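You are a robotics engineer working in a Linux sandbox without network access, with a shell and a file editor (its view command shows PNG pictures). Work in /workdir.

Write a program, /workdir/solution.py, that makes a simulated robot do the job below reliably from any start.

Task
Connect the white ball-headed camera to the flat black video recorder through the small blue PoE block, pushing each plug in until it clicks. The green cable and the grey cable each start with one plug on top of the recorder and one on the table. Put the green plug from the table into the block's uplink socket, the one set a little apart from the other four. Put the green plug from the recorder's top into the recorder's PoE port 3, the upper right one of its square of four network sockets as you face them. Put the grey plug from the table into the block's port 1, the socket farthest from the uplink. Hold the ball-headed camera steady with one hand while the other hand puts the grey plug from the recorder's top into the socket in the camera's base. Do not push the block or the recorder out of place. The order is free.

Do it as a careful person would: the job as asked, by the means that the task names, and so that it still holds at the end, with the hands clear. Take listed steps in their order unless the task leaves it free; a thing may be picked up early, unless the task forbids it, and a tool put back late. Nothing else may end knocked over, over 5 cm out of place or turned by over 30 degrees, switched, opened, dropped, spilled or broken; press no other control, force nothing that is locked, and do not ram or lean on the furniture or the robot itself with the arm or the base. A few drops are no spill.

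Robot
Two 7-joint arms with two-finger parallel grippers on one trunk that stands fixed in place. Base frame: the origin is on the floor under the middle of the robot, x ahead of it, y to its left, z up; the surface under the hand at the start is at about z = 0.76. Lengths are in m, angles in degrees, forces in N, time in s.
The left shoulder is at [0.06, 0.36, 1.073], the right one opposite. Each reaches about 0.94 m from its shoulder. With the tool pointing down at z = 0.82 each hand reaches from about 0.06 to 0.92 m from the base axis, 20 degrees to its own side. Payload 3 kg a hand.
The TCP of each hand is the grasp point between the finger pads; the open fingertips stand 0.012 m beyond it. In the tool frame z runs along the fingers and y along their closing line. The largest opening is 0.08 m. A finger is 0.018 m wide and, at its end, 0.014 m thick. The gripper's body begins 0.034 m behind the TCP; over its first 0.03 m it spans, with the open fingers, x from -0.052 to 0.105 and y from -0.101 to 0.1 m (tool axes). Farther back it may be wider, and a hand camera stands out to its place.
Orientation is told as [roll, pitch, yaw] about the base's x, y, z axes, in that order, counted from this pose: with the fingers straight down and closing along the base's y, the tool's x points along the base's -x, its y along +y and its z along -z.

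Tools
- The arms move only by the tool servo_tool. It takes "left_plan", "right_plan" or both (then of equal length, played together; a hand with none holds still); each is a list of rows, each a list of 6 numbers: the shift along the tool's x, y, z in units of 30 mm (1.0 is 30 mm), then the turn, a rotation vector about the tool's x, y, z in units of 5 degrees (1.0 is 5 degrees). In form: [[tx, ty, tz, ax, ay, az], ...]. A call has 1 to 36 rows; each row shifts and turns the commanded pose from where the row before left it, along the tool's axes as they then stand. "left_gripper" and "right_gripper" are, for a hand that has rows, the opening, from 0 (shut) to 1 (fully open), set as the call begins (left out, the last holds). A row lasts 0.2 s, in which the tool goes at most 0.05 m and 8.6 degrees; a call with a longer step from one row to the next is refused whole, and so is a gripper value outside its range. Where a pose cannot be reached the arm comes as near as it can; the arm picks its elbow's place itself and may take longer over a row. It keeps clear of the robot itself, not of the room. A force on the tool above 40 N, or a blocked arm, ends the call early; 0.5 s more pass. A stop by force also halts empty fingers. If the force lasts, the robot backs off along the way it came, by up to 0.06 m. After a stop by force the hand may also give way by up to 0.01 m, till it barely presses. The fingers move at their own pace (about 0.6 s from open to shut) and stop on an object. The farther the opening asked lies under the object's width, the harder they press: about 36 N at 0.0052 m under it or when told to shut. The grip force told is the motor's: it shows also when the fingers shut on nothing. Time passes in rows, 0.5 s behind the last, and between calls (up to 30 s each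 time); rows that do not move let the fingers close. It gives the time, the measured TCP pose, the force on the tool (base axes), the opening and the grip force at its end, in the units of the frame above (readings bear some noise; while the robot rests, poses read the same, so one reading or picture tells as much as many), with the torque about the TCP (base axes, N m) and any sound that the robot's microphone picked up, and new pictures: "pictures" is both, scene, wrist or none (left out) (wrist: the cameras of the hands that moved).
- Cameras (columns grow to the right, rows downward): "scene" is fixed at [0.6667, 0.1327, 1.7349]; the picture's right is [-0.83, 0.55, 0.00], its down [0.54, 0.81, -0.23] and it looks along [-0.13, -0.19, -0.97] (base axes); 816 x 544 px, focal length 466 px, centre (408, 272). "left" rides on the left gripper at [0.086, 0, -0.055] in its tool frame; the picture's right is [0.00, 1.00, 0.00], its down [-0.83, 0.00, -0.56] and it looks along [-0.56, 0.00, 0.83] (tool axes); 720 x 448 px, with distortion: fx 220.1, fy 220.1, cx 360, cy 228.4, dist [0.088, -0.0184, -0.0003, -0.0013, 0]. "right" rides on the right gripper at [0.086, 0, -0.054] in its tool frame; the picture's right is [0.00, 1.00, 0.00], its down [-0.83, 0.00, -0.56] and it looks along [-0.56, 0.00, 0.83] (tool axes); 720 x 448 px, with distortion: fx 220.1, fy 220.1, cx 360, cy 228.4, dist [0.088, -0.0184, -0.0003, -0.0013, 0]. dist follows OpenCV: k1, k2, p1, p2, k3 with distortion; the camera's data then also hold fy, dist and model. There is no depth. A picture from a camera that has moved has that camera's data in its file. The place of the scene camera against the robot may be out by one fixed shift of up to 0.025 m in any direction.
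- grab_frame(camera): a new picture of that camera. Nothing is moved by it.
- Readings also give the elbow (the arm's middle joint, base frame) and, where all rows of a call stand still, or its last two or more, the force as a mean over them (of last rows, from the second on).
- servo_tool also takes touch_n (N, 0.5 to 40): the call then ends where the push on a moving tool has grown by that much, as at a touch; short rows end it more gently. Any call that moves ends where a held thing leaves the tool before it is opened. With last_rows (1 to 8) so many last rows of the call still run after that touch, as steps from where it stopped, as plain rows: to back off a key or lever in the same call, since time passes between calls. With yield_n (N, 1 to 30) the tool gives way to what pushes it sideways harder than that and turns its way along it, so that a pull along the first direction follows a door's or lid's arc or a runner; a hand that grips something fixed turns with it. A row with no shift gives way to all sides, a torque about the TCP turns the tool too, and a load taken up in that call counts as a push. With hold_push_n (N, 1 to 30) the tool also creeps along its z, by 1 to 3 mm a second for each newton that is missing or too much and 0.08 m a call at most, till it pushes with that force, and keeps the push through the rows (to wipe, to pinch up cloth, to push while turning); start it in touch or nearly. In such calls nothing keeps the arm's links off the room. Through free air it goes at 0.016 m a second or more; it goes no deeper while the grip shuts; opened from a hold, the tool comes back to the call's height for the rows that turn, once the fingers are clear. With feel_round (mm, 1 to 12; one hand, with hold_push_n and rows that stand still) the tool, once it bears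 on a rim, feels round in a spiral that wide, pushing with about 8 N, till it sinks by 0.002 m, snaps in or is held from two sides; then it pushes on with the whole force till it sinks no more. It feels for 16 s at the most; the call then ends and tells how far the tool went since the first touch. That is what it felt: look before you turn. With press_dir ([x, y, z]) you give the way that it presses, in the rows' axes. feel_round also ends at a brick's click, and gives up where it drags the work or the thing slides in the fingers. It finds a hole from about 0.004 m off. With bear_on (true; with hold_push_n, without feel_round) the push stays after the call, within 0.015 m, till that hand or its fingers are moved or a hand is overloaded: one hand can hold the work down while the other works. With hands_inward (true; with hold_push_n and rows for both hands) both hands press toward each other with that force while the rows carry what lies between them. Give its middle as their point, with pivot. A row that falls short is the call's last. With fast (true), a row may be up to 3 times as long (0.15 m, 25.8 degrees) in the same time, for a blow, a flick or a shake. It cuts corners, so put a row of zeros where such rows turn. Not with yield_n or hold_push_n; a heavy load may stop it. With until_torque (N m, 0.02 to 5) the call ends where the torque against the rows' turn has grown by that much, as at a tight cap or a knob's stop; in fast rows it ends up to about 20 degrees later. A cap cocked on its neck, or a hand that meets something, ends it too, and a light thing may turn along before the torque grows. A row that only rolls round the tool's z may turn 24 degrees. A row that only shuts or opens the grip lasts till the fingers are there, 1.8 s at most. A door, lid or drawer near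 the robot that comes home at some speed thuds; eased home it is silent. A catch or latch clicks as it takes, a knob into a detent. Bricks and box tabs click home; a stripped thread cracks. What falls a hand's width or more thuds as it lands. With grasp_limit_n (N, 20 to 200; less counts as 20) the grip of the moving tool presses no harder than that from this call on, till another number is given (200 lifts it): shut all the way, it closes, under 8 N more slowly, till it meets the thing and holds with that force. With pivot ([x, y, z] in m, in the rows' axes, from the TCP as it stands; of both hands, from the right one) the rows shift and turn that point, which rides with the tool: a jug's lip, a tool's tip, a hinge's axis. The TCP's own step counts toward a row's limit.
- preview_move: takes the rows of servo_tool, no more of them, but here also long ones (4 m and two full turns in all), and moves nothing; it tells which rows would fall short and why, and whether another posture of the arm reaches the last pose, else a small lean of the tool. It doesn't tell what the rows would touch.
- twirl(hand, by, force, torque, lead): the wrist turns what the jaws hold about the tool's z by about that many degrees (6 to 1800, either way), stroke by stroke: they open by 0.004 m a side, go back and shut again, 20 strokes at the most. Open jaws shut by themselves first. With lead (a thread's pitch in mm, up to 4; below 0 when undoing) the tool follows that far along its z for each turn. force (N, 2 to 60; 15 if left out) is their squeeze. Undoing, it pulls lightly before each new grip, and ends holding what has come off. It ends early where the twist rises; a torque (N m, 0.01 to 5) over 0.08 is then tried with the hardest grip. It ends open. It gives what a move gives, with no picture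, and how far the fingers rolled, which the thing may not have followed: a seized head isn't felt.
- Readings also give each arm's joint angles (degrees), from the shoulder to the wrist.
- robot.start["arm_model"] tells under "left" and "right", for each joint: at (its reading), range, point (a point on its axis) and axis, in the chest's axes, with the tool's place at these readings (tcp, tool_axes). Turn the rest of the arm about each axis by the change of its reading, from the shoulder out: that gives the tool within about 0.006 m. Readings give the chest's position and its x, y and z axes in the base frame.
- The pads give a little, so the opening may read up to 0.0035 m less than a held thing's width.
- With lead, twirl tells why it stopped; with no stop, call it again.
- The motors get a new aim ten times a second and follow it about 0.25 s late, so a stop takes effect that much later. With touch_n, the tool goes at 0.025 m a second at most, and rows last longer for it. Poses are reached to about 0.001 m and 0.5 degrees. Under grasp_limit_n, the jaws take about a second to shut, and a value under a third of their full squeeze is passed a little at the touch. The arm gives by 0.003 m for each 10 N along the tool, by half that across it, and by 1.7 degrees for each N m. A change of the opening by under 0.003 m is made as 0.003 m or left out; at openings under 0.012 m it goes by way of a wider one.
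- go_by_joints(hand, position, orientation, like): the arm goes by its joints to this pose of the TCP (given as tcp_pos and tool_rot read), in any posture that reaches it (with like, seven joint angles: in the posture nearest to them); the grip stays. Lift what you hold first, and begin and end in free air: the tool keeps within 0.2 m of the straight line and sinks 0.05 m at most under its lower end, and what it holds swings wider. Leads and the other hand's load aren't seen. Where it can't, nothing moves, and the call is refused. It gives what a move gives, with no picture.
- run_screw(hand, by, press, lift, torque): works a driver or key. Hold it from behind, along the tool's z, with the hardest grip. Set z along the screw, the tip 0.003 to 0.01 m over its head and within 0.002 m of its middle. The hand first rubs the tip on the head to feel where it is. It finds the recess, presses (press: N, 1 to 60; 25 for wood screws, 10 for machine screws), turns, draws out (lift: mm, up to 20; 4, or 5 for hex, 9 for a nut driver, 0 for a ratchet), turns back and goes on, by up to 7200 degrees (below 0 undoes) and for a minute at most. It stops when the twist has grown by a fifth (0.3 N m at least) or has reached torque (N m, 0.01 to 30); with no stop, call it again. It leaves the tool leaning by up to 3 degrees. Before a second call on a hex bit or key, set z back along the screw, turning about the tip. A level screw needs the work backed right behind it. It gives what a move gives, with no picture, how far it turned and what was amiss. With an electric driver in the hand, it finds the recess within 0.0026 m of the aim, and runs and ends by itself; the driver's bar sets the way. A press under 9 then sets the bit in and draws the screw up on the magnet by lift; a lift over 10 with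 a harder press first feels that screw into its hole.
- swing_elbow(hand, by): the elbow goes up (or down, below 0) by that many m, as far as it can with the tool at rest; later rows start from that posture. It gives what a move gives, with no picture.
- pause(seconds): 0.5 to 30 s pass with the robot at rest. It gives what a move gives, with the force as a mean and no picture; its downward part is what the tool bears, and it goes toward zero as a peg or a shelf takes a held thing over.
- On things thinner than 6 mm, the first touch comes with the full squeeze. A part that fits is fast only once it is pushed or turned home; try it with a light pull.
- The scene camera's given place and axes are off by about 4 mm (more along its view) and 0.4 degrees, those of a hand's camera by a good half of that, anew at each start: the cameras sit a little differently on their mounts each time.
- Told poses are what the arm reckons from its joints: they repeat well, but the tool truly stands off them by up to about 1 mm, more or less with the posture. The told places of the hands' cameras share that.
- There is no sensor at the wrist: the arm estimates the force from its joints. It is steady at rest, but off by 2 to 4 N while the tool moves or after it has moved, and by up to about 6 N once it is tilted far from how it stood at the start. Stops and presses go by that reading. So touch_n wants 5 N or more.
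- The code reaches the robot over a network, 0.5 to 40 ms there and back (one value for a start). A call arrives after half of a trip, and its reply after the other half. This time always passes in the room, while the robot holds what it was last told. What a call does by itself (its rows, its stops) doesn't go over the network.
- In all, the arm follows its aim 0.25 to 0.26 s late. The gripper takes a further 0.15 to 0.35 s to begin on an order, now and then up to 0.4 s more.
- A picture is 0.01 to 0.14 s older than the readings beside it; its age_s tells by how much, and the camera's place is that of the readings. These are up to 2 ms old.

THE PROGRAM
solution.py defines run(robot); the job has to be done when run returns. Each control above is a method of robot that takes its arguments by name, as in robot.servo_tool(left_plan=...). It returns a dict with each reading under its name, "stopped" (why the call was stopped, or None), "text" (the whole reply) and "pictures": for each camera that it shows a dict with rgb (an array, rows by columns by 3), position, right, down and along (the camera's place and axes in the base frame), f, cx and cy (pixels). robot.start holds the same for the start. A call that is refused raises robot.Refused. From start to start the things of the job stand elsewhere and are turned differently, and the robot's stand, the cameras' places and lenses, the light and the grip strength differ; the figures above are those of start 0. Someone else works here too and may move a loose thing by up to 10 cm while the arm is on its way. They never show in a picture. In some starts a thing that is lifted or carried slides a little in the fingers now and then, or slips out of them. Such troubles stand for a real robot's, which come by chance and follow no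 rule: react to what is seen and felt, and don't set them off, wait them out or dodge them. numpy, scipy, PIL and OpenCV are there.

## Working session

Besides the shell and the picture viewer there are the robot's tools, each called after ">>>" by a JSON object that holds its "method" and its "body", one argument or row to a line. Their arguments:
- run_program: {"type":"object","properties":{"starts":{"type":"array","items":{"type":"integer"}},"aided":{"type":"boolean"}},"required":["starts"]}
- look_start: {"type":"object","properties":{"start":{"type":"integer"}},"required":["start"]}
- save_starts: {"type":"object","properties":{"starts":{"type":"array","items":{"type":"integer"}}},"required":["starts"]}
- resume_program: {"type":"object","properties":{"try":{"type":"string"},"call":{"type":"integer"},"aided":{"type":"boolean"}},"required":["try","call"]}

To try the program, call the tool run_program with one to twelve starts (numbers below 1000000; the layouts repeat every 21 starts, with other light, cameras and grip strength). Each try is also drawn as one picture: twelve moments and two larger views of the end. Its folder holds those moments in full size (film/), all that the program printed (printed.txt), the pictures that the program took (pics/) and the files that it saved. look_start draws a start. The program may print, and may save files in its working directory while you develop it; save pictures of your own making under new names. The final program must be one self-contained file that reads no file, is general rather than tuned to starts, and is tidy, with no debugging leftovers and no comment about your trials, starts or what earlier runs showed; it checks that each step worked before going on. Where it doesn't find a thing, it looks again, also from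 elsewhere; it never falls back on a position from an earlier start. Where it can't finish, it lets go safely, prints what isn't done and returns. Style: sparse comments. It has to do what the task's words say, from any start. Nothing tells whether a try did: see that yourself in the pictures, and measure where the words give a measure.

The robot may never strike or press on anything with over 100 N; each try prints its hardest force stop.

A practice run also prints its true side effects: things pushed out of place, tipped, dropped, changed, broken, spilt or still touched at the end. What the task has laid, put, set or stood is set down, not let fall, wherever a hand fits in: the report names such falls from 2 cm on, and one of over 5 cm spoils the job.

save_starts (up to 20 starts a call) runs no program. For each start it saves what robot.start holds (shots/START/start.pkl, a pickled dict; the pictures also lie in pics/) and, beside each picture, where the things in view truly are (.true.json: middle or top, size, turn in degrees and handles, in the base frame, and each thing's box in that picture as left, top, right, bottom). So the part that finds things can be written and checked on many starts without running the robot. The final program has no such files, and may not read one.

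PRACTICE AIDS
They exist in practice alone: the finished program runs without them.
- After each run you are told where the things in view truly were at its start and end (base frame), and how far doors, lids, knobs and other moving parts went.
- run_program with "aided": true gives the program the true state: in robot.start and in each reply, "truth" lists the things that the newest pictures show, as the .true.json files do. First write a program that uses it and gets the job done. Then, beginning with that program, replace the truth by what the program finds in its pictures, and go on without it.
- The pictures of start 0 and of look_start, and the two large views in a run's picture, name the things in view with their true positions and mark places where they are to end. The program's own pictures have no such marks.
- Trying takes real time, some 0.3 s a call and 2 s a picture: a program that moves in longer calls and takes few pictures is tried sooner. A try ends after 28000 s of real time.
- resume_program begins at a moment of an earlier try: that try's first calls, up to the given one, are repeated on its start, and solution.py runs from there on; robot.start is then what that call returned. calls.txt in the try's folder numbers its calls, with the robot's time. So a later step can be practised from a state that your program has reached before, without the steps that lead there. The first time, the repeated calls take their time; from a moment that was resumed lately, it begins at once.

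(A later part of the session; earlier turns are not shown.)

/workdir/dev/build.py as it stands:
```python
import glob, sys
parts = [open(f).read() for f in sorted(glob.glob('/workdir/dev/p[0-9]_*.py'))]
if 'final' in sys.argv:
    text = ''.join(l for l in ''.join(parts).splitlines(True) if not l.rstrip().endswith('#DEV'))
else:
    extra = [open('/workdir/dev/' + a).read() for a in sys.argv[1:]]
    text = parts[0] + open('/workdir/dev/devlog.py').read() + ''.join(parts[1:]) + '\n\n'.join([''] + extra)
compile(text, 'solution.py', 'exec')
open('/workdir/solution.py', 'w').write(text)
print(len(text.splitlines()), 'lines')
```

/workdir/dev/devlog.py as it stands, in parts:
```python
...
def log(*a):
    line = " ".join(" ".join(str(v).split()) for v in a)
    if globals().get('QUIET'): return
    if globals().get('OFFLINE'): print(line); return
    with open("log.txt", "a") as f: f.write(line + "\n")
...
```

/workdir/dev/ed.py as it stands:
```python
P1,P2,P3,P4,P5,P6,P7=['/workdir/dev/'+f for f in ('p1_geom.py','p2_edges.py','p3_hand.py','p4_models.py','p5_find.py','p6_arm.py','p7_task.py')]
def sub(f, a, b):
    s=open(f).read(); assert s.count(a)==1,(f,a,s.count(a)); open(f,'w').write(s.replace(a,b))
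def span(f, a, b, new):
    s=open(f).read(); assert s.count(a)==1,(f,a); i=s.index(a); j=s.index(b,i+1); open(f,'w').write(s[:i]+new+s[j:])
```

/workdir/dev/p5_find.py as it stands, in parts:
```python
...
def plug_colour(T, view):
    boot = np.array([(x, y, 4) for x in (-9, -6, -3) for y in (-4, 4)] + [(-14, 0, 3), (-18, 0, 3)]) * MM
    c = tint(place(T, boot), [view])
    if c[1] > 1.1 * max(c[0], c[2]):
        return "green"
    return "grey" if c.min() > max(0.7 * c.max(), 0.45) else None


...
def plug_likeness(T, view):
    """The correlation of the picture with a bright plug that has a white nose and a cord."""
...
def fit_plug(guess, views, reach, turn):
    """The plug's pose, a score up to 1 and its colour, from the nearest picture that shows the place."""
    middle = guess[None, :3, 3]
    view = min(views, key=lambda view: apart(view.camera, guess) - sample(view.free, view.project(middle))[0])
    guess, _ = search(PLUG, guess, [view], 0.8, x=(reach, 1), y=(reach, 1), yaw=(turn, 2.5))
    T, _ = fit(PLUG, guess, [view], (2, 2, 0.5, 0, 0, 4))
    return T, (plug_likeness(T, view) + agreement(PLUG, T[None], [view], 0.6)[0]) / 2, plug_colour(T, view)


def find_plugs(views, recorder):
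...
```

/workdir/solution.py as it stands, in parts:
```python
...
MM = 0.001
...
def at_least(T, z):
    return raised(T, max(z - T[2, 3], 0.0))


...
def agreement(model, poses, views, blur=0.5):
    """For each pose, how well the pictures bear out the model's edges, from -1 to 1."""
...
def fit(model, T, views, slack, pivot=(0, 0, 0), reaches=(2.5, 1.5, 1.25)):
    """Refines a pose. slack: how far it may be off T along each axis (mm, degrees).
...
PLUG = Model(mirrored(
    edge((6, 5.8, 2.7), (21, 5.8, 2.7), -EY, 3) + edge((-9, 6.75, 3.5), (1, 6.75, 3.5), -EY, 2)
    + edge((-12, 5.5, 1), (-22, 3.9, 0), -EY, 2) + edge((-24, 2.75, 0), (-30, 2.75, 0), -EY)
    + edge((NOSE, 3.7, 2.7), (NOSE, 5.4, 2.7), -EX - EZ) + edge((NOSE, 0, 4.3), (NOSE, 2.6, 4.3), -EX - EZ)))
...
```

```bash
cd /workdir; cat runs/045_start162/log.txt | cut -c1-220 | head -48; grep -l "force on the tool passed" runs/0[2-4]*/log.txt
```

```text
go left 3.3 [ 620. 210. 1000. 0. -8. 0.] err [ 0. -0.2 0. ] 0.4 F [ 0.3 0.6 -0.3] 0.0799 0.0    
go right 5.9 [ 620. -210. 1000. 0. -8. 0.] err [ 0. 0.2 -0.5] 0.2 F [-2.2 -1.3 0.2] 0.0799 0.0    
PIC 1 left 
PIC 2 right 
find PoE block [925.2 354.9 757.15 0.38 0. 0. ] 0.83
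find recorder [ 857.1 -172.04 759.19 34.9 -0. -0. ] 0.55
find camera [670.23 121.36 760.1 0.43 -0. 0. ] 0.81
plug green [771.09 281.22 764.92 -1.02 -0. -0. ] 0.9
plug grey [740.37 391.6 764.96 -1.96 -0. -0. ] 0.9
plug grey [718.21 -80.1 811.93 -2.4 -0. -0. ] 0.88
plug green [ 741.19 -204.93 811.9 35.32 -0. 0. ] 0.86
connect the green plug from the table in the block's uplink left 14
go right 14.6 [ 450. -420. 1000. 0. -0. 0.] err [-0.1 0.3 -0.2] 0.2 F [-1.2 -0.5 -0.1] 0.0799 0.2    
go left 18.6 [821.08 280.33 824.92 -1.02 -0. -0. ] err [-0.28 -0.33 -0.32] 0.1 F [0. 0. 0.] 0.0479 0.0    
PIC 3 left [('second green plug', [770, 280, 765], 0, 91)]
pick [770.46 281.42 764.74 0.48 -0. -0. ] 0.88 green
room 0 14 -0.0
go left 21.6 [763.33 281.36 792.06 0.48 14. -0. ] err [-0.03 -0.16 0.34] 0.3 F [-0.3 0.1 0.4] 0.0281 0.0    
grasp 14
go left 23.6 [763.33 281.36 775.06 0.48 14. -0. ] err [-0.33 -0.06 0.34] 0.4 F [-0.3 -0.1 0.8] 0.0281 0.0    
go left 25.3 [763.35 281.37 775.07 0.52 14.02 0.03] err [-0.35 -0.07 0.33] 0.2 F [0.2 0.4 1. ] 0.0122 35.7    
PIC 4 left [('second green plug', [770, 280, 765], 0, 91)]
held [-0.01 -0. 0.46 -0. 1.8 0. ] nose [-0.02 -0. 1.17] 0.76 1.0
grip 5 -7.1 4.2 -3.2 7.2
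go left 28.1 [825.87 311.24 818.78 0.6 12.1 -0.09] err [0.23 0.56 0.12] 0.0 F [-0.6 0.4 -1.5] 0.0122 36.7    
go left 29.6 [834.03 286.29 818.78 0.6 12.1 -0.09] err [-0.23 -0.09 0.02] 0.1 F [0.7 0.6 0.2] 0.0122 35.9    
PIC 5 left [('second green plug', [840, 285, 804], 1, 104), ('poe block uplink port', [893, 309, 774], 0, 90), ('first blue plug', [875, 250, 765], 180, 90)]
held [ 0.31 -0.03 -2.77 -0.01 7.95 0. ] nose [ 0.09 -0.03 0.34] 0.59 0.8
go left 32.0 [835.08 336.33 822.04 0.61 5. -0.07] err [-0.38 -0.33 -0.14] 0.4 F [ 0.6 -0.7 -0.4] 0.0122 36.0    
PIC 6 left [('second green plug', [839, 335, 807], 0, 97), ('poe block uplink port', [893, 309, 774], 0, 90)]
held [ 0.25 0.01 -2.24 -0.01 5.99 0. ] nose [0.13 0.01 0.11] 0.65 0.77
track PoE block [883.63 310.12 774.38 -0.24 -0. 0.06] 0.99 2 0.77
grip 4 5.8 4.6 4.6 14.6
STRAIGHTEN -1.8 18 0.0
go left 35.3 [818.36 310.4 789.69 -0.24 18. 0. ] err [0.34 0.1 0.21] 0.2 F [-1.1 0.5 0. ] 0.0 28.0 stopped in row 12 (left hand): the held thing left the tool; the commanded pose is now the measured one  SHORT ['stopped 
TROUBLE the plug slipped out of the fingers
go left 37.0 [818.7 310.5 789.9 -0.3 18.2 -0. ] err [0. 0. 0.] 0.0 F [-1.1 0.5 0.1] 0.0241 0.1    
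go left 38.5 [818.7 310.5 839.9 -0.3 18.2 -0. ] err [-0.1 0.3 -0.2] 0.0 F [-0.3 -0.1 -2.5] 0.0241 0.1    
go left 42.9 [ 450. 420. 1000. 0. -0. 0.] err [-0.2 -0.4 -0.1] 0.2 F [ 1.2 -0.7 0.5] 0.0241 0.1    
go right 44.0 [ 450. -420. 1000. 0. -0. 0.] err [-0.2 0.2 -0.2] 0.2 F [ 0.4 0.4 -0.8] 0.0799 0.1    
go left 48.1 [ 620. 210. 1000. 0. -8. 0.] err [-0.1 -0.5 0.1] 0.2 F [ 0.8 2.3 -0.9] 0.0799 0.1    
go right 51.4 [ 620. -210. 1000. 0. -8. 0.] err [-0.5 0.2 -1.1] 0.3 F [-1.2 -0.1 -0.5] 0.0799 0.0    
PIC 7 left 
PIC 8 right 
find PoE block [924.26 354.33 758.53 0.07 0. 0. ] 0.89
find recorder [ 858.41 -171.56 758.89 34.7 -0. -0. ] 0.66
find camera [669.96 121.32 760.88 0.43 -0. -0. ] 0.86
plug grey [740.75 391.62 764.97 -2.17 -0. -0. ] 0.9
runs/021_start12/log.txt
runs/024_start16/log.txt
runs/045_start161/log.txt
```

```bash
cd /workdir; cat > dev/t_gz.py <<'E'
import re,glob,numpy as np
rows=[]
for f in sorted(glob.glob('runs/0[34]*/log.txt')):
    L=open(f).read().splitlines()
    for i,l in enumerate(L):
        if l.startswith('grasp') and i+2<len(L) and L[i+1].startswith('go') and L[i+2].startswith('go'):
            def num(s): return [float(x) for x in re.findall(r'-?\d+\.?\d*(?:e-?\d+)?',s)]
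            a=re.findall(r'\[([^\]]*)\]',L[i+1]); b=re.findall(r'\[([^\]]*)\]',L[i+2])
            st=num(a[0]); lean=st[4]; err=num(a[1]); F=num(a[2]); F2=num(b[2])
            tip=st[2]+err[2]-12*np.cos(np.radians(lean))-9*abs(np.sin(np.radians(lean)))
            base=760 if tip<790 else 807
            rows.append((tip-base,F[2],F2[2],base,'passed' in L[i+2],f,st[2]-12*np.cos(np.radians(lean))-9*abs(np.sin(np.radians(lean)))-base))
r=np.array([x[:5]+x[6:] for x in rows],float)
for base in (760,807):
    q=r[r[:,3]==base]
    print(base,len(q),np.percentile(q[:,0],[0,2,10,50,90,100]).round(2),np.percentile(q[:,5],[0,2,10,50,90,100]).round(2))
    for lo,hi in ((-5,0.5),(0.5,1),(1,1.5),(1.5,2),(2,9)):
        m=(q[:,5]>=lo)&(q[:,5]<hi)
        if m.any(): print('  ',lo,hi,m.sum(),'Fz',q[m,1].mean().round(1),q[m,1].max(),'after',q[m,2].mean().round(1),q[m,2].max(),'stops',q[m,4].sum())
E
python3 dev/t_gz.py; grep -B4 "force on the tool passed" runs/021_start12/log.txt runs/024_start16/log.txt | cut -c1-230 | head -20
```

```text
760 101 [0.08 0.28 0.58 1.18 2.   2.38] [0.15 0.3  0.45 1.1  1.73 2.24]
   -5 0.5 19 Fz 1.1 4.2 after 1.0 2.5 stops 0.0
   0.5 1 28 Fz 0.9 5.4 after 0.7 4.3 stops 1.0
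   1 1.5 26 Fz 0.9 3.8 after 0.8 4.3 stops 0.0
   1.5 2 27 Fz 0.8 3.1 after 1.0 3.5 stops 0.0
   2 9 1 Fz 0.4 0.4 after 0.3 0.3 stops 0.0
807 114 [0.15 0.17 0.48 1.18 1.88 5.55] [0.13 0.19 0.45 1.22 1.7  2.08]
   -5 0.5 15 Fz 0.2 2.6 after -0.0 2.6 stops 0.0
   0.5 1 20 Fz 0.2 2.4 after 0.3 2.2 stops 0.0
   1 1.5 58 Fz 0.5 7.5 after 0.7 7.9 stops 0.0
   1.5 2 18 Fz 0.5 3.3 after 0.4 3.4 stops 0.0
   2 9 3 Fz -0.2 1.9 after -0.3 1.6 stops 0.0
runs/021_start12/log.txt-go right 250.5 [ 813.65 -104.11 832.9 23.72 -0. -0. ] err [-0.35 0.11 -0. ] 0.2 F [0.5 0. 0.6] 0.0477 0.1    
runs/021_start12/log.txt-PIC 39 right [('first grey plug', [767, -125, 767], 23, 85)]
runs/021_start12/log.txt-pick [ 767.58 -123.86 765.48 23.48 -0. -0. ] 0.91 grey
runs/021_start12/log.txt-room 0 2 -0.0
runs/021_start12/log.txt:go right 252.4 [ 763.08 -125.81 791.28 23.48 2. -0. ] err [ 0.22 0.31 29.42] 0.2 F [-2.7 -0.6 3.8] 0.0275 0.1 stopped in row 7 (right hand): the force on the tool passed its limit at 40 N (the readings are
--
runs/021_start12/log.txt-go right 362.2 [ 812.8 -104.64 832.43 23.69 -0. -0. ] err [-0.4 -0.06 -0.63] 0.1 F [ 1.1 -0.4 -0.1] 0.0477 0.1    ['stops so far: 1, the hardest at 40 N']
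runs/021_start12/log.txt-PIC 55 right [('first grey plug', [767, -125, 767], 23, 85)]
runs/021_start12/log.txt-pick [ 767.37 -123.47 765.44 23.55 -0. 0. ] 0.91 grey
runs/021_start12/log.txt-room 0 1 -0.0
runs/021_start12/log.txt:go right 364.4 [ 763.05 -125.35 791.1 23.55 1. 0. ] err [ 1.45 -0.65 29. ] 1.0 F [-2.1 0. 5.8] 0.0275 0.0 stopped in row 8 (right hand): the force on the tool passed its limit at 53 N (the readings are fro
--
runs/021_start12/log.txt-go right 395.4 [ 812.82 -104.44 832.75 23.69 -0. -0. ] err [0.48 1.04 0.85] 0.3 F [0.2 0.1 1.8] 0.0483 0.1    ['stops so far: 2, the hardest at 53 N']
runs/021_start12/log.txt-PIC 58 right [('first grey plug', [767, -125, 767], 23, 85)]
runs/021_start12/log.txt-pick [ 767.61 -123.7 765.28 23.66 -0. -0. ] 0.91 grey
runs/021_start12/log.txt-room 0 0 -0.0
runs/021_start12/log.txt:go right 397.5 [ 763.49 -125.51 790.78 23.66 -0. -0. ] err [ 1.81 0.21 29.32] 0.8 F [-0.8 -0.6 5.4] 0.0283 0.0 stopped in row 8 (right hand): the force on the tool passed its limit at 52 N (the readings ar
--
runs/021_start12/log.txt-go right 427.5 [ 812.37 -104.93 832.57 23.43 -0. 0. ] err [-0.17 0.23 0.13] 0.2 F [0.3 0.3 1.4] 0.0475 0.1    ['stops so far: 3, the hardest at 53 N']
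runs/021_start12/log.txt-PIC 61 right [('first grey plug', [767, -125, 767], 23, 85)]
```

```bash
cd /workdir; cat > dev/t_gz2.py <<'E'
import re,glob,numpy as np
def num(s): return [float(x) for x in re.findall(r'-?\d+\.?\d*(?:e-?\d+)?',s)]
rows=[]
for f in sorted(glob.glob('runs/0[34]*/log.txt')):
    L=open(f).read().splitlines()
    for i,l in enumerate(L):
        if l.startswith('pick ['):
            p=num(re.findall(r'\[([^\]]*)\]',l)[0])
            for j in range(i+1,min(i+9,len(L))):
                if L[j].startswith('held'):
                    h=num(re.findall(r'\[([^\]]*)\]',L[j])[0])
                    base=765 if p[2]<790 else 812
                    rows.append((p[2]-base,h[2],h[4],base)); break
r=np.array(rows)
for base in (765,812):
    q=r[(r[:,3]==base)&(abs(r[:,2])<4)]
    print(base,len(q),'pick z',q[:,0].mean().round(2),q[:,0].std().round(2),'held dz',q[:,1].mean().round(2),q[:,1].std().round(2),'sum',(q[:,0]+q[:,1]).mean().round(2),(q[:,0]+q[:,1]).std().round(2),np.corrcoef(q[:,0],q[:,1])[0,1].round(2))
E
python3 dev/t_gz2.py; cat dev/p1_geom.py | sed -n 1,86p; grep -n "def fit" -A32 dev/p2_edges.py
```

```text
765 92 pick z -0.46 0.51 held dz 0.34 0.5 sum -0.12 0.45 -0.6
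812 51 pick z -0.72 0.4 held dz 0.54 0.43 sum -0.17 0.26 -0.8
"""Wires a turret camera to a video recorder through a PoE block.

Things are found in the hand cameras' pictures by fitting edge models of their shapes. A pose is a
4x4 matrix; a thing's x axis is the way a plug goes in, its z axis is up. Models are in millimetres.
"""
import contextlib
import itertools

import cv2
import numpy as np
from scipy.spatial.transform import Rotation

MM = 0.001
EX, EY, EZ = np.eye(3)
DOWN = np.diag([-1.0, 1.0, -1.0])
HANDS = ("left", "right")


# ---------------------------------------------------------------- poses

def pose(p=(0, 0, 0), yaw=0.0, pitch=0.0, roll=0.0):
    """Pitch raises the x axis."""
    T = np.eye(4)
    T[:3, :3] = Rotation.from_euler("xyz", [roll, -pitch, yaw], degrees=True).as_matrix()
    T[:3, 3] = p
    return T


def tool(p=(0, 0, 0), yaw=0.0, lean=0.0, roll=0.0):
    """Fingers down, leaning forward by lean."""
    T = pose(p, yaw, lean, roll)
    T[:3, :3] = T[:3, :3] @ DOWN
    return T


def shifted(T, x=0.0, y=0.0, z=0.0):
    return T @ pose((x, y, z))


def raised(T, z):
    return pose((0, 0, z)) @ T


def at_least(T, z):
    return raised(T, max(z - T[2, 3], 0.0))


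def angles(T):
    """Yaw, pitch and roll as pose() takes them."""
    roll, pitch, yaw = Rotation.from_matrix(T[:3, :3]).as_euler("xyz", degrees=True)
    return yaw, -pitch, roll


def heading(T):
    return np.degrees(np.arctan2(T[1, 0], T[0, 0]))


def wrap(angle):
    return (angle + 180.0) % 360.0 - 180.0


def inv(T):
    return np.linalg.inv(T)


def place(T, points):
    return points @ T[:3, :3].T + T[:3, 3]


def apart(A, B):
    return float(np.linalg.norm(A[:3, 3] - B[:3, 3]))


def turn_between(A, B):
    return float(np.degrees(Rotation.from_matrix(A[:3, :3].T @ B[:3, :3]).magnitude()))


def nudges(q, pivot=(0, 0, 0)):
    """Poses from rows of (x, y, z in mm, roll, pitch, yaw in degrees), turning about pivot (mm)."""
    q = np.atleast_2d(q)
    T = np.tile(np.eye(4), (len(q), 1, 1))
    T[:, :3, :3] = Rotation.from_euler("xyz", q[:, 3:] * [1, -1, 1], degrees=True).as_matrix()
    T[:, :3, 3] = (q[:, :3] + pivot - T[:, :3, :3] @ pivot) * MM
    return T


157:def fit(model, T, views, slack, pivot=(0, 0, 0), reaches=(2.5, 1.5, 1.25)):
158-    """Refines a pose. slack: how far it may be off T along each axis (mm, degrees).
159-
160-    Gives the pose and the share of the visible edges that were found in place."""
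161-    slack = np.maximum(np.array(slack, float), 1e-4)
162-    q = np.zeros(6)
163-    probes = np.vstack([np.zeros(6), 0.01 * np.eye(6)])
164-    for reach in reaches:
165-        now = T @ nudges(q, pivot)[0]
166-        sets = [(view, model.seen(now, view)) for view in views]
167-        found = [find_edges(edges, now, view, reach) for view, edges in sets]
168-        target, normal, weight, free = (np.concatenate(part) for part in zip(*found))
169-        for _ in range(4):
170-            poses = T @ nudges(q + probes, pivot)
171-            middle = np.concatenate([in_picture(edges, poses, view)[0] for view, edges in sets], 1)
172-            miss = ((middle - target) * normal).sum(-1)
173-            J = (miss[1:] - miss[0]).T / 0.01
174-            w = weight / (1 + (miss[0] / (0.3 * reach)) ** 2) / 0.25 ** 2
175-            q = q - np.linalg.solve(J.T @ (w[:, None] * J) + np.diag(slack ** -2), J.T @ (w * miss[0]) + q / slack ** 2)
176-    good = (np.abs(miss[0]) < 0.8) & (weight > 0.15)
177-    return T @ nudges(q, pivot)[0], good.sum() / max(free.sum(), model.size / 2)
178-
179-
```

```bash
cd /workdir; python3 - <<'E'
exec(open('/workdir/dev/ed.py').read())
P5='/workdir/dev/p5_find.py'
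sub(P5,"""    T, _ = fit(PLUG, guess, [view], (2, 2, 0.5, 0, 0, 4))
    return T, (plug_likeness(T, view) + agreement(PLUG, T[None], [view], 0.6)[0]) / 2, plug_colour(T, view)
""","""    T, _ = fit(PLUG, guess, [view], (2, 2, 0.5, 0, 0, 4))
    score = (plug_likeness(T, view) + agreement(PLUG, T[None], [view], 0.6)[0]) / 2
    return at_least(T, guess[2, 3] - 0.4 * MM), score, plug_colour(T, view)
""")
E
python3 dev/build.py final; wc -l solution.py; awk 'length>120' solution.py; grep -n "log(\|truth\|DEV\|dump(\|open(" solution.py; python3 -m pyflakes solution.py 2>&1 | head; sed -n 87,475p solution.py
```

```text
1259 lines
1259 solution.py
python3.13: No module named pyflakes
# ---------------------------------------------------------------- pictures and edge fitting

class View:
    """A picture with the pose of its camera (axes: right, down, along)."""

    def __init__(self, picture, camera=None):
        self.camera = self.told_camera(picture) if camera is None else camera
        self.rgb = np.asarray(picture["rgb"], np.float32)
        self.focal = np.array([picture["f"], picture.get("fy", picture["f"])])
        self.centre = np.array([picture["cx"], picture["cy"]])
        self.dist = np.asarray(picture.get("dist", np.zeros(5)), float)
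        self.grey = cv2.GaussianBlur(self.rgb @ np.float32([0.3, 0.55, 0.15]), (0, 0), 0.6)
        self.free = np.ones(self.grey.shape, np.float32)
        self.slopes = {}

    @staticmethod
    def told_camera(picture):
        u, _, v = np.linalg.svd(np.array([picture[k] for k in ("right", "down", "along")], float).T)
        camera = pose(picture["position"])
        camera[:3, :3] = u @ v
        return camera

    def project(self, points):
        q = (points - self.camera[:3, 3]) @ self.camera[:3, :3]
        depth = np.maximum(q[..., 2], 1e-3)
        x, y = q[..., 0] / depth, q[..., 1] / depth
        r = np.minimum(x * x + y * y, 4.0)
        k1, k2, p1, p2 = self.dist[:4]
        gain = 1 + r * (k1 + r * k2)
        u = x * gain + 2 * p1 * x * y + p2 * (r + 2 * x * x)
        v = y * gain + 2 * p2 * x * y + p1 * (r + 2 * y * y)
        return np.clip(np.stack([u, v], -1) * self.focal + self.centre, -5000, 5000)

    def cover(self, points):
        """Marks what lies behind the hull of these points as not seen."""
        hull = cv2.convexHull(np.round(self.project(points)).astype(np.int32))
        cv2.fillConvexPoly(self.free, hull, 0.0)

    def slope(self, blur):
        """The brightness gradient, squashed to a length below one."""
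        if blur not in self.slopes:
            image = cv2.GaussianBlur(np.sqrt(self.grey + 10), (0, 0), blur)
            g = np.dstack([cv2.Sobel(image, -1, 1, 0), cv2.Sobel(image, -1, 0, 1)]) / 8
            self.slopes[blur] = g / (np.linalg.norm(g, axis=2, keepdims=True) + 0.25 / (0.5 + blur))
        return self.slopes[blur]


def sample(image, uv, how=cv2.INTER_LINEAR):
    flat = uv.reshape(-1, 2).astype(np.float32)
    padded = np.zeros(((len(flat) // 1024 + 1) * 1024, 2), np.float32)
    padded[:len(flat)] = flat
    values = cv2.remap(image, padded.reshape(-1, 1024, 2), None, how)
    return values.reshape(len(padded), -1)[:len(flat)].reshape(uv.shape[:-1] + image.shape[2:])


def edge(a, b, bright, pieces=1):
    """Rows of (start, end, way to the brighter side) along a straight edge."""
    ends = np.linspace(np.array(a, float), np.array(b, float), pieces + 1)
    return [(p, q, np.array(bright, float)) for p, q in zip(ends, ends[1:])]


def mirrored(edges):
    return edges + [tuple(v * [1, -1, 1] for v in e) for e in edges]


def corners(low, high):
    return np.array(list(itertools.product(*zip(low, high))), float) * MM


class Model:
    """Edges that are taken to be in sight."""

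    def __init__(self, edges):
        self.edges = np.array(edges) * MM
        self.size = len(edges)

    def seen(self, T, view):
        return self.edges


class Solid(Model):
    """A bright thing of which the outline counts: the creases that a line of sight passes by."""
    margin, depth = 0.3, 40.0

    def holds(self, x, y, z):
        raise NotImplementedError

    def creases(self, eye):
        return self.edges / MM

    def seen(self, T, view):
        eye = place(inv(T), view.camera[:3, 3]) / MM
        edges = self.creases(eye)
        beside = edges[:, :2].mean(1) - self.margin * edges[:, 2]
        rays = (eye - beside) / np.linalg.norm(eye - beside, axis=1, keepdims=True)
        points = beside[:, None] + np.linspace(-self.depth, self.depth, 160)[:, None] * rays[:, None]
        return edges[~self.holds(*np.moveaxis(points, -1, 0)).any(1)] * MM


def in_picture(edges, T, view):
    """Middles, half spans and bright-side normals, in pixels, of edges at one pose or many."""
    R, p = T[..., :3, :3], T[..., None, :3, 3]
    middle = edges[:, :2].mean(1)
    a, b, c = (view.project(v @ np.swapaxes(R, -1, -2) + p) for v in (edges[:, 0], edges[:, 1], middle + edges[:, 2]))
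    middle, half = (a + b) / 2, (b - a) / 2
    normal = half[..., ::-1] * [1, -1] / (np.linalg.norm(half, axis=-1, keepdims=True) + 1e-9)
    return middle, half, normal * np.sign(((c - middle) * normal).sum(-1, keepdims=True))


def agreement(model, poses, views, blur=0.5):
    """For each pose, how well the pictures bear out the model's edges, from -1 to 1."""
    total, count = np.zeros(len(poses)), np.zeros(len(poses))
    for view in views:
        edges = model.seen(poses[len(poses) // 2], view)
        for i in range(0, len(poses), 4000):
            middle, half, normal = in_picture(edges, poses[i:i + 4000], view)
            for along in (-0.5, 0.5):
                uv = middle + along * half
                free = sample(view.free, uv)
                total[i:i + 4000] += (free * (sample(view.slope(blur), uv) * normal).sum(-1)).sum(-1)
                count[i:i + 4000] += free.sum(-1)
    return total / np.maximum(count, model.size * len(views))


def search(model, T, views, blur=0.5, pivot=(0, 0, 0), **spans):
    """The best pose on a grid around T; spans are x=(reach, step) and so on, in mm and degrees."""
    axes = []
    for name in ("x", "y", "z", "roll", "pitch", "yaw"):
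        reach, step = spans.get(name, (0, 1))
        axes.append(np.arange(-round(reach / step), round(reach / step) + 1) * step)
    poses = T @ nudges(np.stack(np.meshgrid(*axes, indexing="ij"), -1).reshape(-1, 6), pivot)
    scores = agreement(model, poses, views, blur)
    return poses[scores.argmax()], scores.max()


def find_edges(edges, T, view, reach):
    """Where each edge truly lies in the picture, with its normal and a weight."""
    middle, half, normal = in_picture(edges, T, view)
    steps = np.arange(-reach - 0.75, reach + 0.76, 0.25)
    uv = (middle[:, None, None] + np.linspace(-0.85, 0.85, 7)[:, None, None] * half[:, None, None]
          + steps[:, None] * normal[:, None, None])
    profile = sample(view.grey, uv, cv2.INTER_CUBIC).mean(1)
    slope, steps = profile[:, 4:] - profile[:, :-4], steps[2:-2]
    inner = slope[:, 1:-1]
    peaks = np.where((inner >= slope[:, :-2]) & (inner >= slope[:, 2:]), inner, 0)
    peaks = peaks * np.exp(-0.5 * (steps[1:-1] / reach) ** 2)
    k, rows = peaks.argmax(1) + 1, np.arange(len(edges))
    before, top, after = slope[rows, k - 1], slope[rows, k], slope[rows, k + 1]
    offset = steps[k] + 0.125 * np.clip((after - before) / np.maximum(2 * top - before - after, 1e-6), -1, 1)
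    contrast = np.maximum(peaks.max(1), 0) / np.sqrt(np.maximum(profile[rows, k + 2], 0) + 20)
    length = 2 * np.linalg.norm(half, axis=1)
    free = sample(view.free, uv[:, ::3, len(steps) // 2 + 2]).min(1) > 0.99
    weight = contrast ** 2 / (contrast ** 2 + 0.5) * np.minimum(length / 6, 1) * free
    return middle + offset[:, None] * normal, normal, weight, free


def fit(model, T, views, slack, pivot=(0, 0, 0), reaches=(2.5, 1.5, 1.25)):
    """Refines a pose. slack: how far it may be off T along each axis (mm, degrees).

    Gives the pose and the share of the visible edges that were found in place."""
    slack = np.maximum(np.array(slack, float), 1e-4)
    q = np.zeros(6)
    probes = np.vstack([np.zeros(6), 0.01 * np.eye(6)])
    for reach in reaches:
        now = T @ nudges(q, pivot)[0]
        sets = [(view, model.seen(now, view)) for view in views]
        found = [find_edges(edges, now, view, reach) for view, edges in sets]
        target, normal, weight, free = (np.concatenate(part) for part in zip(*found))
        for _ in range(4):
            poses = T @ nudges(q + probes, pivot)
            middle = np.concatenate([in_picture(edges, poses, view)[0] for view, edges in sets], 1)
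            miss = ((middle - target) * normal).sum(-1)
            J = (miss[1:] - miss[0]).T / 0.01
            w = weight / (1 + (miss[0] / (0.3 * reach)) ** 2) / 0.25 ** 2
            q = q - np.linalg.solve(J.T @ (w[:, None] * J) + np.diag(slack ** -2), J.T @ (w * miss[0]) + q / slack ** 2)
    good = (np.abs(miss[0]) < 0.8) & (weight > 0.15)
    return T @ nudges(q, pivot)[0], good.sum() / max(free.sum(), model.size / 2)


# ---------------------------------------------------------------- the hand cameras

def finger_model(width):
    h = width / MM / 2
    return Model(mirrored(
        edge((8.7, h + 9.73, -3), (8.7, h + 9.73, 9), EY, 3)
        + edge((8.7, h + 14.76, -3), (8.7, h + 14.76, 9), -EY, 2)
        + edge((8.7, h + 9.5, 10.45), (8.7, h + 13, 10.45), -EZ)
        + edge((-7, h + 8.5, -5.17), (7, h + 8.5, -5.17), EY - EZ, 3)
        + edge((9.5, h + 15.44, -5.5), (9.5, h + 24.91, -19.5), -EY, 3)
        + edge((10, h + 25.96, -22), (10, h + 25.96, -28), -EY)))


class Eye:
    """A hand camera, its seat on the hand measured from the open fingers in its own picture."""

    def __init__(self, picture, hand_pose, width):
        view, model = View(picture), finger_model(width)
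        fits = []
        for depth in range(-12, 13, 6):
            guess = pose(depth * MM * view.camera[:3, 2]) @ hand_pose
            guess, _ = search(model, guess, [view], 1.2, x=(7, 1.4), y=(7, 0.7), z=(7, 0.7))
            T, share = fit(model, guess, [view], (2.5, 2.5, 2.5, 0.3, 0.3, 0.3))
            fits.append((share + agreement(model, T[None], [view], 0.8)[0] - 5 * apart(T, hand_pose), T))
        _, seen = max(fits, key=lambda found: found[0])
        self.seat = inv(seen) @ view.camera

    def view(self, picture, hand, width):
        view = View(picture, hand @ self.seat)
        view.hand = hand
        h = width / MM / 2
        for side in (1, -1):
            tip = corners((-9.5, h - 0.4, -7), (9.5, h + 16, 12.5)) * [1, side, 1]
            arm = corners((-11, h + 8, -7), (11, h + 17, -5)) * [1, side, 1]
            root = corners((-13, h + 5, -36), (13, h + 28, -19)) * [1, side, 1]
            view.cover(place(hand, tip))
            view.cover(place(hand, np.vstack([arm, root])))
        view.cover(place(hand, corners((-50, -100, -36), (14, 100, -34))))
        white = [(9.5, side * (h + y), z) for side in (1, -1) for y, z in ((12, 0), (12, 4), (16, -12), (18, -15))]
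        view.white = sample(view.rgb, view.project(place(hand, np.array(white) * MM))).mean(0) + 1
        return view


# ---------------------------------------------------------------- the things

TABLE = 0.76
RECORDER_HEIGHT = 0.047
PLUG_HEIGHT = 0.005


def outline(x0, x1, y0, y1, z, pieces):
    return (edge((x0, y0 + 3, z), (x0, y1 - 3, z), EX + EZ, pieces)
            + edge((x1, y0 + 3, z), (x1, y1 - 3, z), -EX, pieces)
            + edge((x0 + 3, y0, z), (x1 - 3, y0, z), EY, pieces)
            + edge((x0 + 3, y1, z), (x1 - 3, y1, z), -EY, pieces))


def ring(centre, radius, axis, lift=0.0, pieces=28):
    axis = axis / np.linalg.norm(axis)
    u = np.cross(axis, EY + 0.01 * EX)
    u /= np.linalg.norm(u)
    turn = np.linspace(0, 2 * np.pi, pieces + 1)[:, None]
    out = np.cos(turn) * u + np.sin(turn) * np.cross(axis, u)
    points = np.array(centre) + radius * out
    return [(points[i], points[i + 1], lift * axis - (out[i] + out[i + 1]) / 2) for i in range(pieces)]


def hole(half, top, bottom):
    return (mirrored(edge((0, half, bottom + 0.8), (0, half, 1.5), EY))
            + edge((0, -2.5, top), (0, 2.5, top), EZ) + edge((0, -5, bottom), (0, 5, bottom), -EZ, 2))


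def rim(half, top, bottom):
    return (mirrored(edge((0, half, -5), (0, half, 5), -EY, 2))
            + edge((0, -6.5, top), (0, 6.5, top), -EZ, 2) + edge((0, -6.5, bottom), (0, 6.5, bottom), EZ, 2))


def set_at(edges, where, up=1):
    flip = np.array([1, 1, up])
    return [(a * flip + where, b * flip + where, bright * flip) for a, b, bright in edges]


class TurretShape(Solid):
    BASE, BASE_TOP, BALL, BALL_HEIGHT, MOUTH, HOUSING = 48.5, 22.8, 36.5, 51.5, -62.8, 14.1
    margin, depth = 1.2, 110.0

    def __init__(self):
        x, y, z = self.MOUTH, self.HOUSING, self.BASE_TOP
        super().__init__(ring((0, 0, z), self.BASE, EZ, -1) + ring((0, 0, 0), self.BASE, EZ, 1) + mirrored(
            edge((x, y, z), (-47, y, z), -EY - EZ, 2) + edge((x, y, 0), (-47, y, 0), EZ - EY, 2)
            + edge((x, y, 1), (x, y, z - 1), EX - EY, 3)
            + edge((x, 0, z), (x, y - 1, z), EX - EZ, 2) + edge((x, 0, 0), (x, y - 1, 0), EX + EZ, 2)))
        self.size = 48

    def holds(self, x, y, z):
        base = (np.hypot(x, y) < self.BASE) | (x > self.MOUTH) & (x < 0) & (abs(y) < self.HOUSING)
        ball = x ** 2 + y ** 2 + (z - self.BALL_HEIGHT) ** 2 < self.BALL ** 2
        lens = (x + 18) ** 2 + y ** 2 + (z - self.BALL_HEIGHT - 6) ** 2 < 27 ** 2
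        return base & (z > 0) & (z < self.BASE_TOP) | ball | lens


class TurretBody(TurretShape):
    """The outline of base and ball, and the rim of the dark lens barrel."""
    CENTRE, AXIS = TurretShape.BALL_HEIGHT * EZ, np.array([-0.955, 0, 0.297])

    def creases(self, eye):
        way = eye - self.CENTRE
        near = self.BALL ** 2 / (way @ way)
        ball = ring(self.CENTRE + near * way, self.BALL * np.sqrt(1 - near), way, 0, 20)
        return np.concatenate([self.edges / MM, ball])

    def seen(self, T, view):
        way = place(inv(T), view.camera[:3, 3]) / MM - self.CENTRE
        way /= np.linalg.norm(way)
        lip, root = (np.array(ring(self.CENTRE + d * self.AXIS, 21.3, self.AXIS, 0, 16)) * [[1], [1], [-1]]
                     for d in (36, 29.6))
        lip = lip[(lip[:, 2] @ way < 0) & (self.AXIS @ way > 0.2)]
        root = root[(root[:, 2] @ way > 0) & ((root[:, 0] - self.CENTRE) @ way > 0.25 * self.BALL)]
        return np.concatenate([super().seen(T, view), lip * MM, root * MM])


class TurretFront(TurretShape):
    """The base's outline together with the socket."""

    def __init__(self):
        super().__init__()
        x, y, z = self.MOUTH, self.HOUSING, self.BASE_TOP
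        self.marks = np.array(set_at(HOLE, TURRET_SOCKET) * 2 + edge((x, 1 - y, z), (x, y - 1, z), EZ, 4)) * MM

    def seen(self, T, view):
        return np.concatenate([super().seen(T, view), self.marks])


class PlugFront(Solid):
    """The nose, the latch, the boot's front edge and its label's rim, as they show between the fingers."""

    def __init__(self):
        def top(x, y):
            return x, y, self.latch(x)
        super().__init__(mirrored(
            edge((10, 5.8, 2.7), (22, 5.8, 2.7), -EY - EZ) + edge((22.5, 3.7, 2.7), (22.5, 5.4, 2.7), -EX - EZ)
            + edge(top(22.5, 0), top(22.5, 2.7), -EX - EZ) * 2 + edge(top(13, 3.05), top(22, 3.05), -EY - EZ)
            + edge((22.5, 3.05, 3), top(22.5, 3.05), -EX - EY)
            + edge(top(4.5, 0), top(4.5, 1.4), EX - EZ) * 2 + edge(top(12.5, 2), top(12.5, 3), EX - EZ)
            + edge((12.5, 3.05, 4), top(12.5, 3.05), EX - EY) + edge((4.5, 1.6, 6), top(4.5, 1.6), EX - EY)))
        self.label = np.array(edge((-6.5, -3.4, 4.95), (-6.5, 3.4, 4.95), EX + EZ, 2)
                              + edge((-8.5, -3.4, 4.7), (-8.5, 3.4, 4.7), -EX - EZ, 2)) * MM
        self.boot = np.array(edge((1, -5.5, 4.65), (1, 5.5, 4.65), EX + EZ, 2)) * MM
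        self.size = 10

    def seen(self, T, view):
        x, _, z = place(inv(T), view.camera[:3, 3])
        mirrors = z < -0.29 * x
        return np.concatenate([super().seen(T, view), self.label] + ([] if mirrors else [self.boot]))

    @staticmethod
    def latch(x):
        return 4.3 + 0.16 * (22.5 - x)

    def holds(self, x, y, z):
        y = abs(y)
        latch = (z < self.latch(x)) & ((x > 12.5) & (y < 3.05) | (x > 4.5) & (y < 1.6))
        return (x > -11) & (x < 22.5) & (z > -5) & ((x < 2) & (y < 6.7) & (z < 5) | (y < 5.8) & (z < 2.7) | latch)


class RibbedPlug(PlugFront):
    """With the grooves behind the boot, which tell a slide from a turn."""
    grooves = np.array([e for x in (-13.3, -15.65, -17.95, -20.1, -22.7) for side in (-1, 1) for e in edge(
        (x + 0.55 * side, -2, 6.55 + 0.16 * x), (x + 0.55 * side, 2, 6.55 + 0.16 * x), side * EX)]) * MM

    def seen(self, T, view):
        return np.concatenate([super().seen(T, view), self.grooves])


HOLE = hole(6.2, 5.55, -4.8)
MOUTH = Model(mirrored(edge((0, 6.2, -1), (0, 6.2, 2), EY) + edge((0, 0, 5.55), (0, 2.5, 5.55), EZ)
                       + edge((0, 3.9, 2.8), (0, 5.7, 2.8), EZ) + edge((0, 3.3, 3.2), (0, 3.3, 5.1), EY)))
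NOSE = 22.5
PLUG = Model(mirrored(
    edge((6, 5.8, 2.7), (21, 5.8, 2.7), -EY, 3) + edge((-9, 6.75, 3.5), (1, 6.75, 3.5), -EY, 2)
    + edge((-12, 5.5, 1), (-22, 3.9, 0), -EY, 2) + edge((-24, 2.75, 0), (-30, 2.75, 0), -EY)
    + edge((NOSE, 3.7, 2.7), (NOSE, 5.4, 2.7), -EX - EZ) + edge((NOSE, 0, 4.3), (NOSE, 2.6, 4.3), -EX - EZ)))
PLUG_FRONT, RIBBED_PLUG = PlugFront(), RibbedPlug()
PLUG_BOXES = (((-30, -6.5, -5), (4, 6.5, 5.5)), ((0, -6.3, -4), (NOSE, 6.3, 3.3)),
              ((4, -3.6, 0), (NOSE, 3.6, 5)), ((4, -2.2, 0), (6, 2.2, 7.8)))

UPLINK, BLOCK_PORT_1 = (-40, -43, 14.4), (-40, 47, 14.4)
BLOCK_TOP = outline(-40, 39, -63, 63, 30, 8)
BLOCK_FACE = Model(edge((-40, -60, 30), (-40, 60, 30), EZ, 8) + [
    e for y in (-43, -13, 7, 27, 47) for e in set_at(rim(8.15, 6.85, -6.85) + HOLE, (-40, y, 14.4))])

RECORDER_PORT_3 = (-143, 129, 31.2)
RECORDER_TOP = outline(-142.5, 142.5, -187.5, 187.5, 47, 20)
RECORDER_FACE = Model(set_at(
    [e for y in (0, 17) for z, up in ((0, 1), (-13.8, -1)) for e in set_at(HOLE, (0, y, z), up)]
    + edge((0, 25.2, -19), (0, 25.2, 5), -EY, 3) + edge((0, -8.2, -19), (0, -8.2, 5), EY, 3)
    + edge((0, -7, -20.4), (0, 24, -20.4), EZ, 3) + edge((0, -7, 6.6), (0, 24, 6.6), -EZ, 3)
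    + edge((0, -70, 15), (0, 55, 15), EZ, 8) + edge((0, -70, -27.7), (0, 55, -27.7), EZ, 8)
    + edge((0, 55, -23), (0, 55, 10), -EY, 3), RECORDER_PORT_3))

TURRET_SOCKET = (TurretShape.MOUTH, 0, 10.5)


# ---------------------------------------------------------------- finding

def scan(edges, views, z, yaws, step, count, favour_near=0):
    """The places on the table where the pictures, laid out on the plane at z, best match a flat outline."""
    xs, ys = np.arange(0.3, 1.12, step), np.arange(-0.62, 0.62, step)
    grid = np.stack(np.meshgrid(xs, ys, [z], indexing="ij"), -1)[:, :, 0]
    field, weight = 0, 0
```

```bash
cd /workdir; python3 - <<'E'
import ast,re
s=open('solution.py').read(); t=ast.parse(s)
defs=set()
for n in ast.walk(t):
    if isinstance(n,(ast.FunctionDef,ast.ClassDef)): defs.add(n.name)
    if isinstance(n,ast.Name) and isinstance(n.ctx,ast.Store): defs.add(n.id)
    if isinstance(n,ast.Attribute) and isinstance(n.ctx,ast.Store): defs.add(n.attr)
for d in sorted(defs):
    if len(re.findall(r'\b'+d+r'\b',s))<2: print('unused',d)
for f in ast.walk(t):
    if isinstance(f,ast.FunctionDef):
        st={n.id for n in ast.walk(f) if isinstance(n,ast.Name) and isinstance(n.ctx,ast.Store)}|{a.arg for a in f.args.args}
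        ld={n.id for n in ast.walk(f) if isinstance(n,ast.Name) and isinstance(n.ctx,ast.Load)}
        u=st-ld-{'_','self'}
        if u: print(f.name,u)
E
cp solution.py dev/final2.py
```

```text
seen {'view', 'T'}
holds {'z', 'x', 'y'}
creases {'eye'}
pushed {'arm', 'where'}
```

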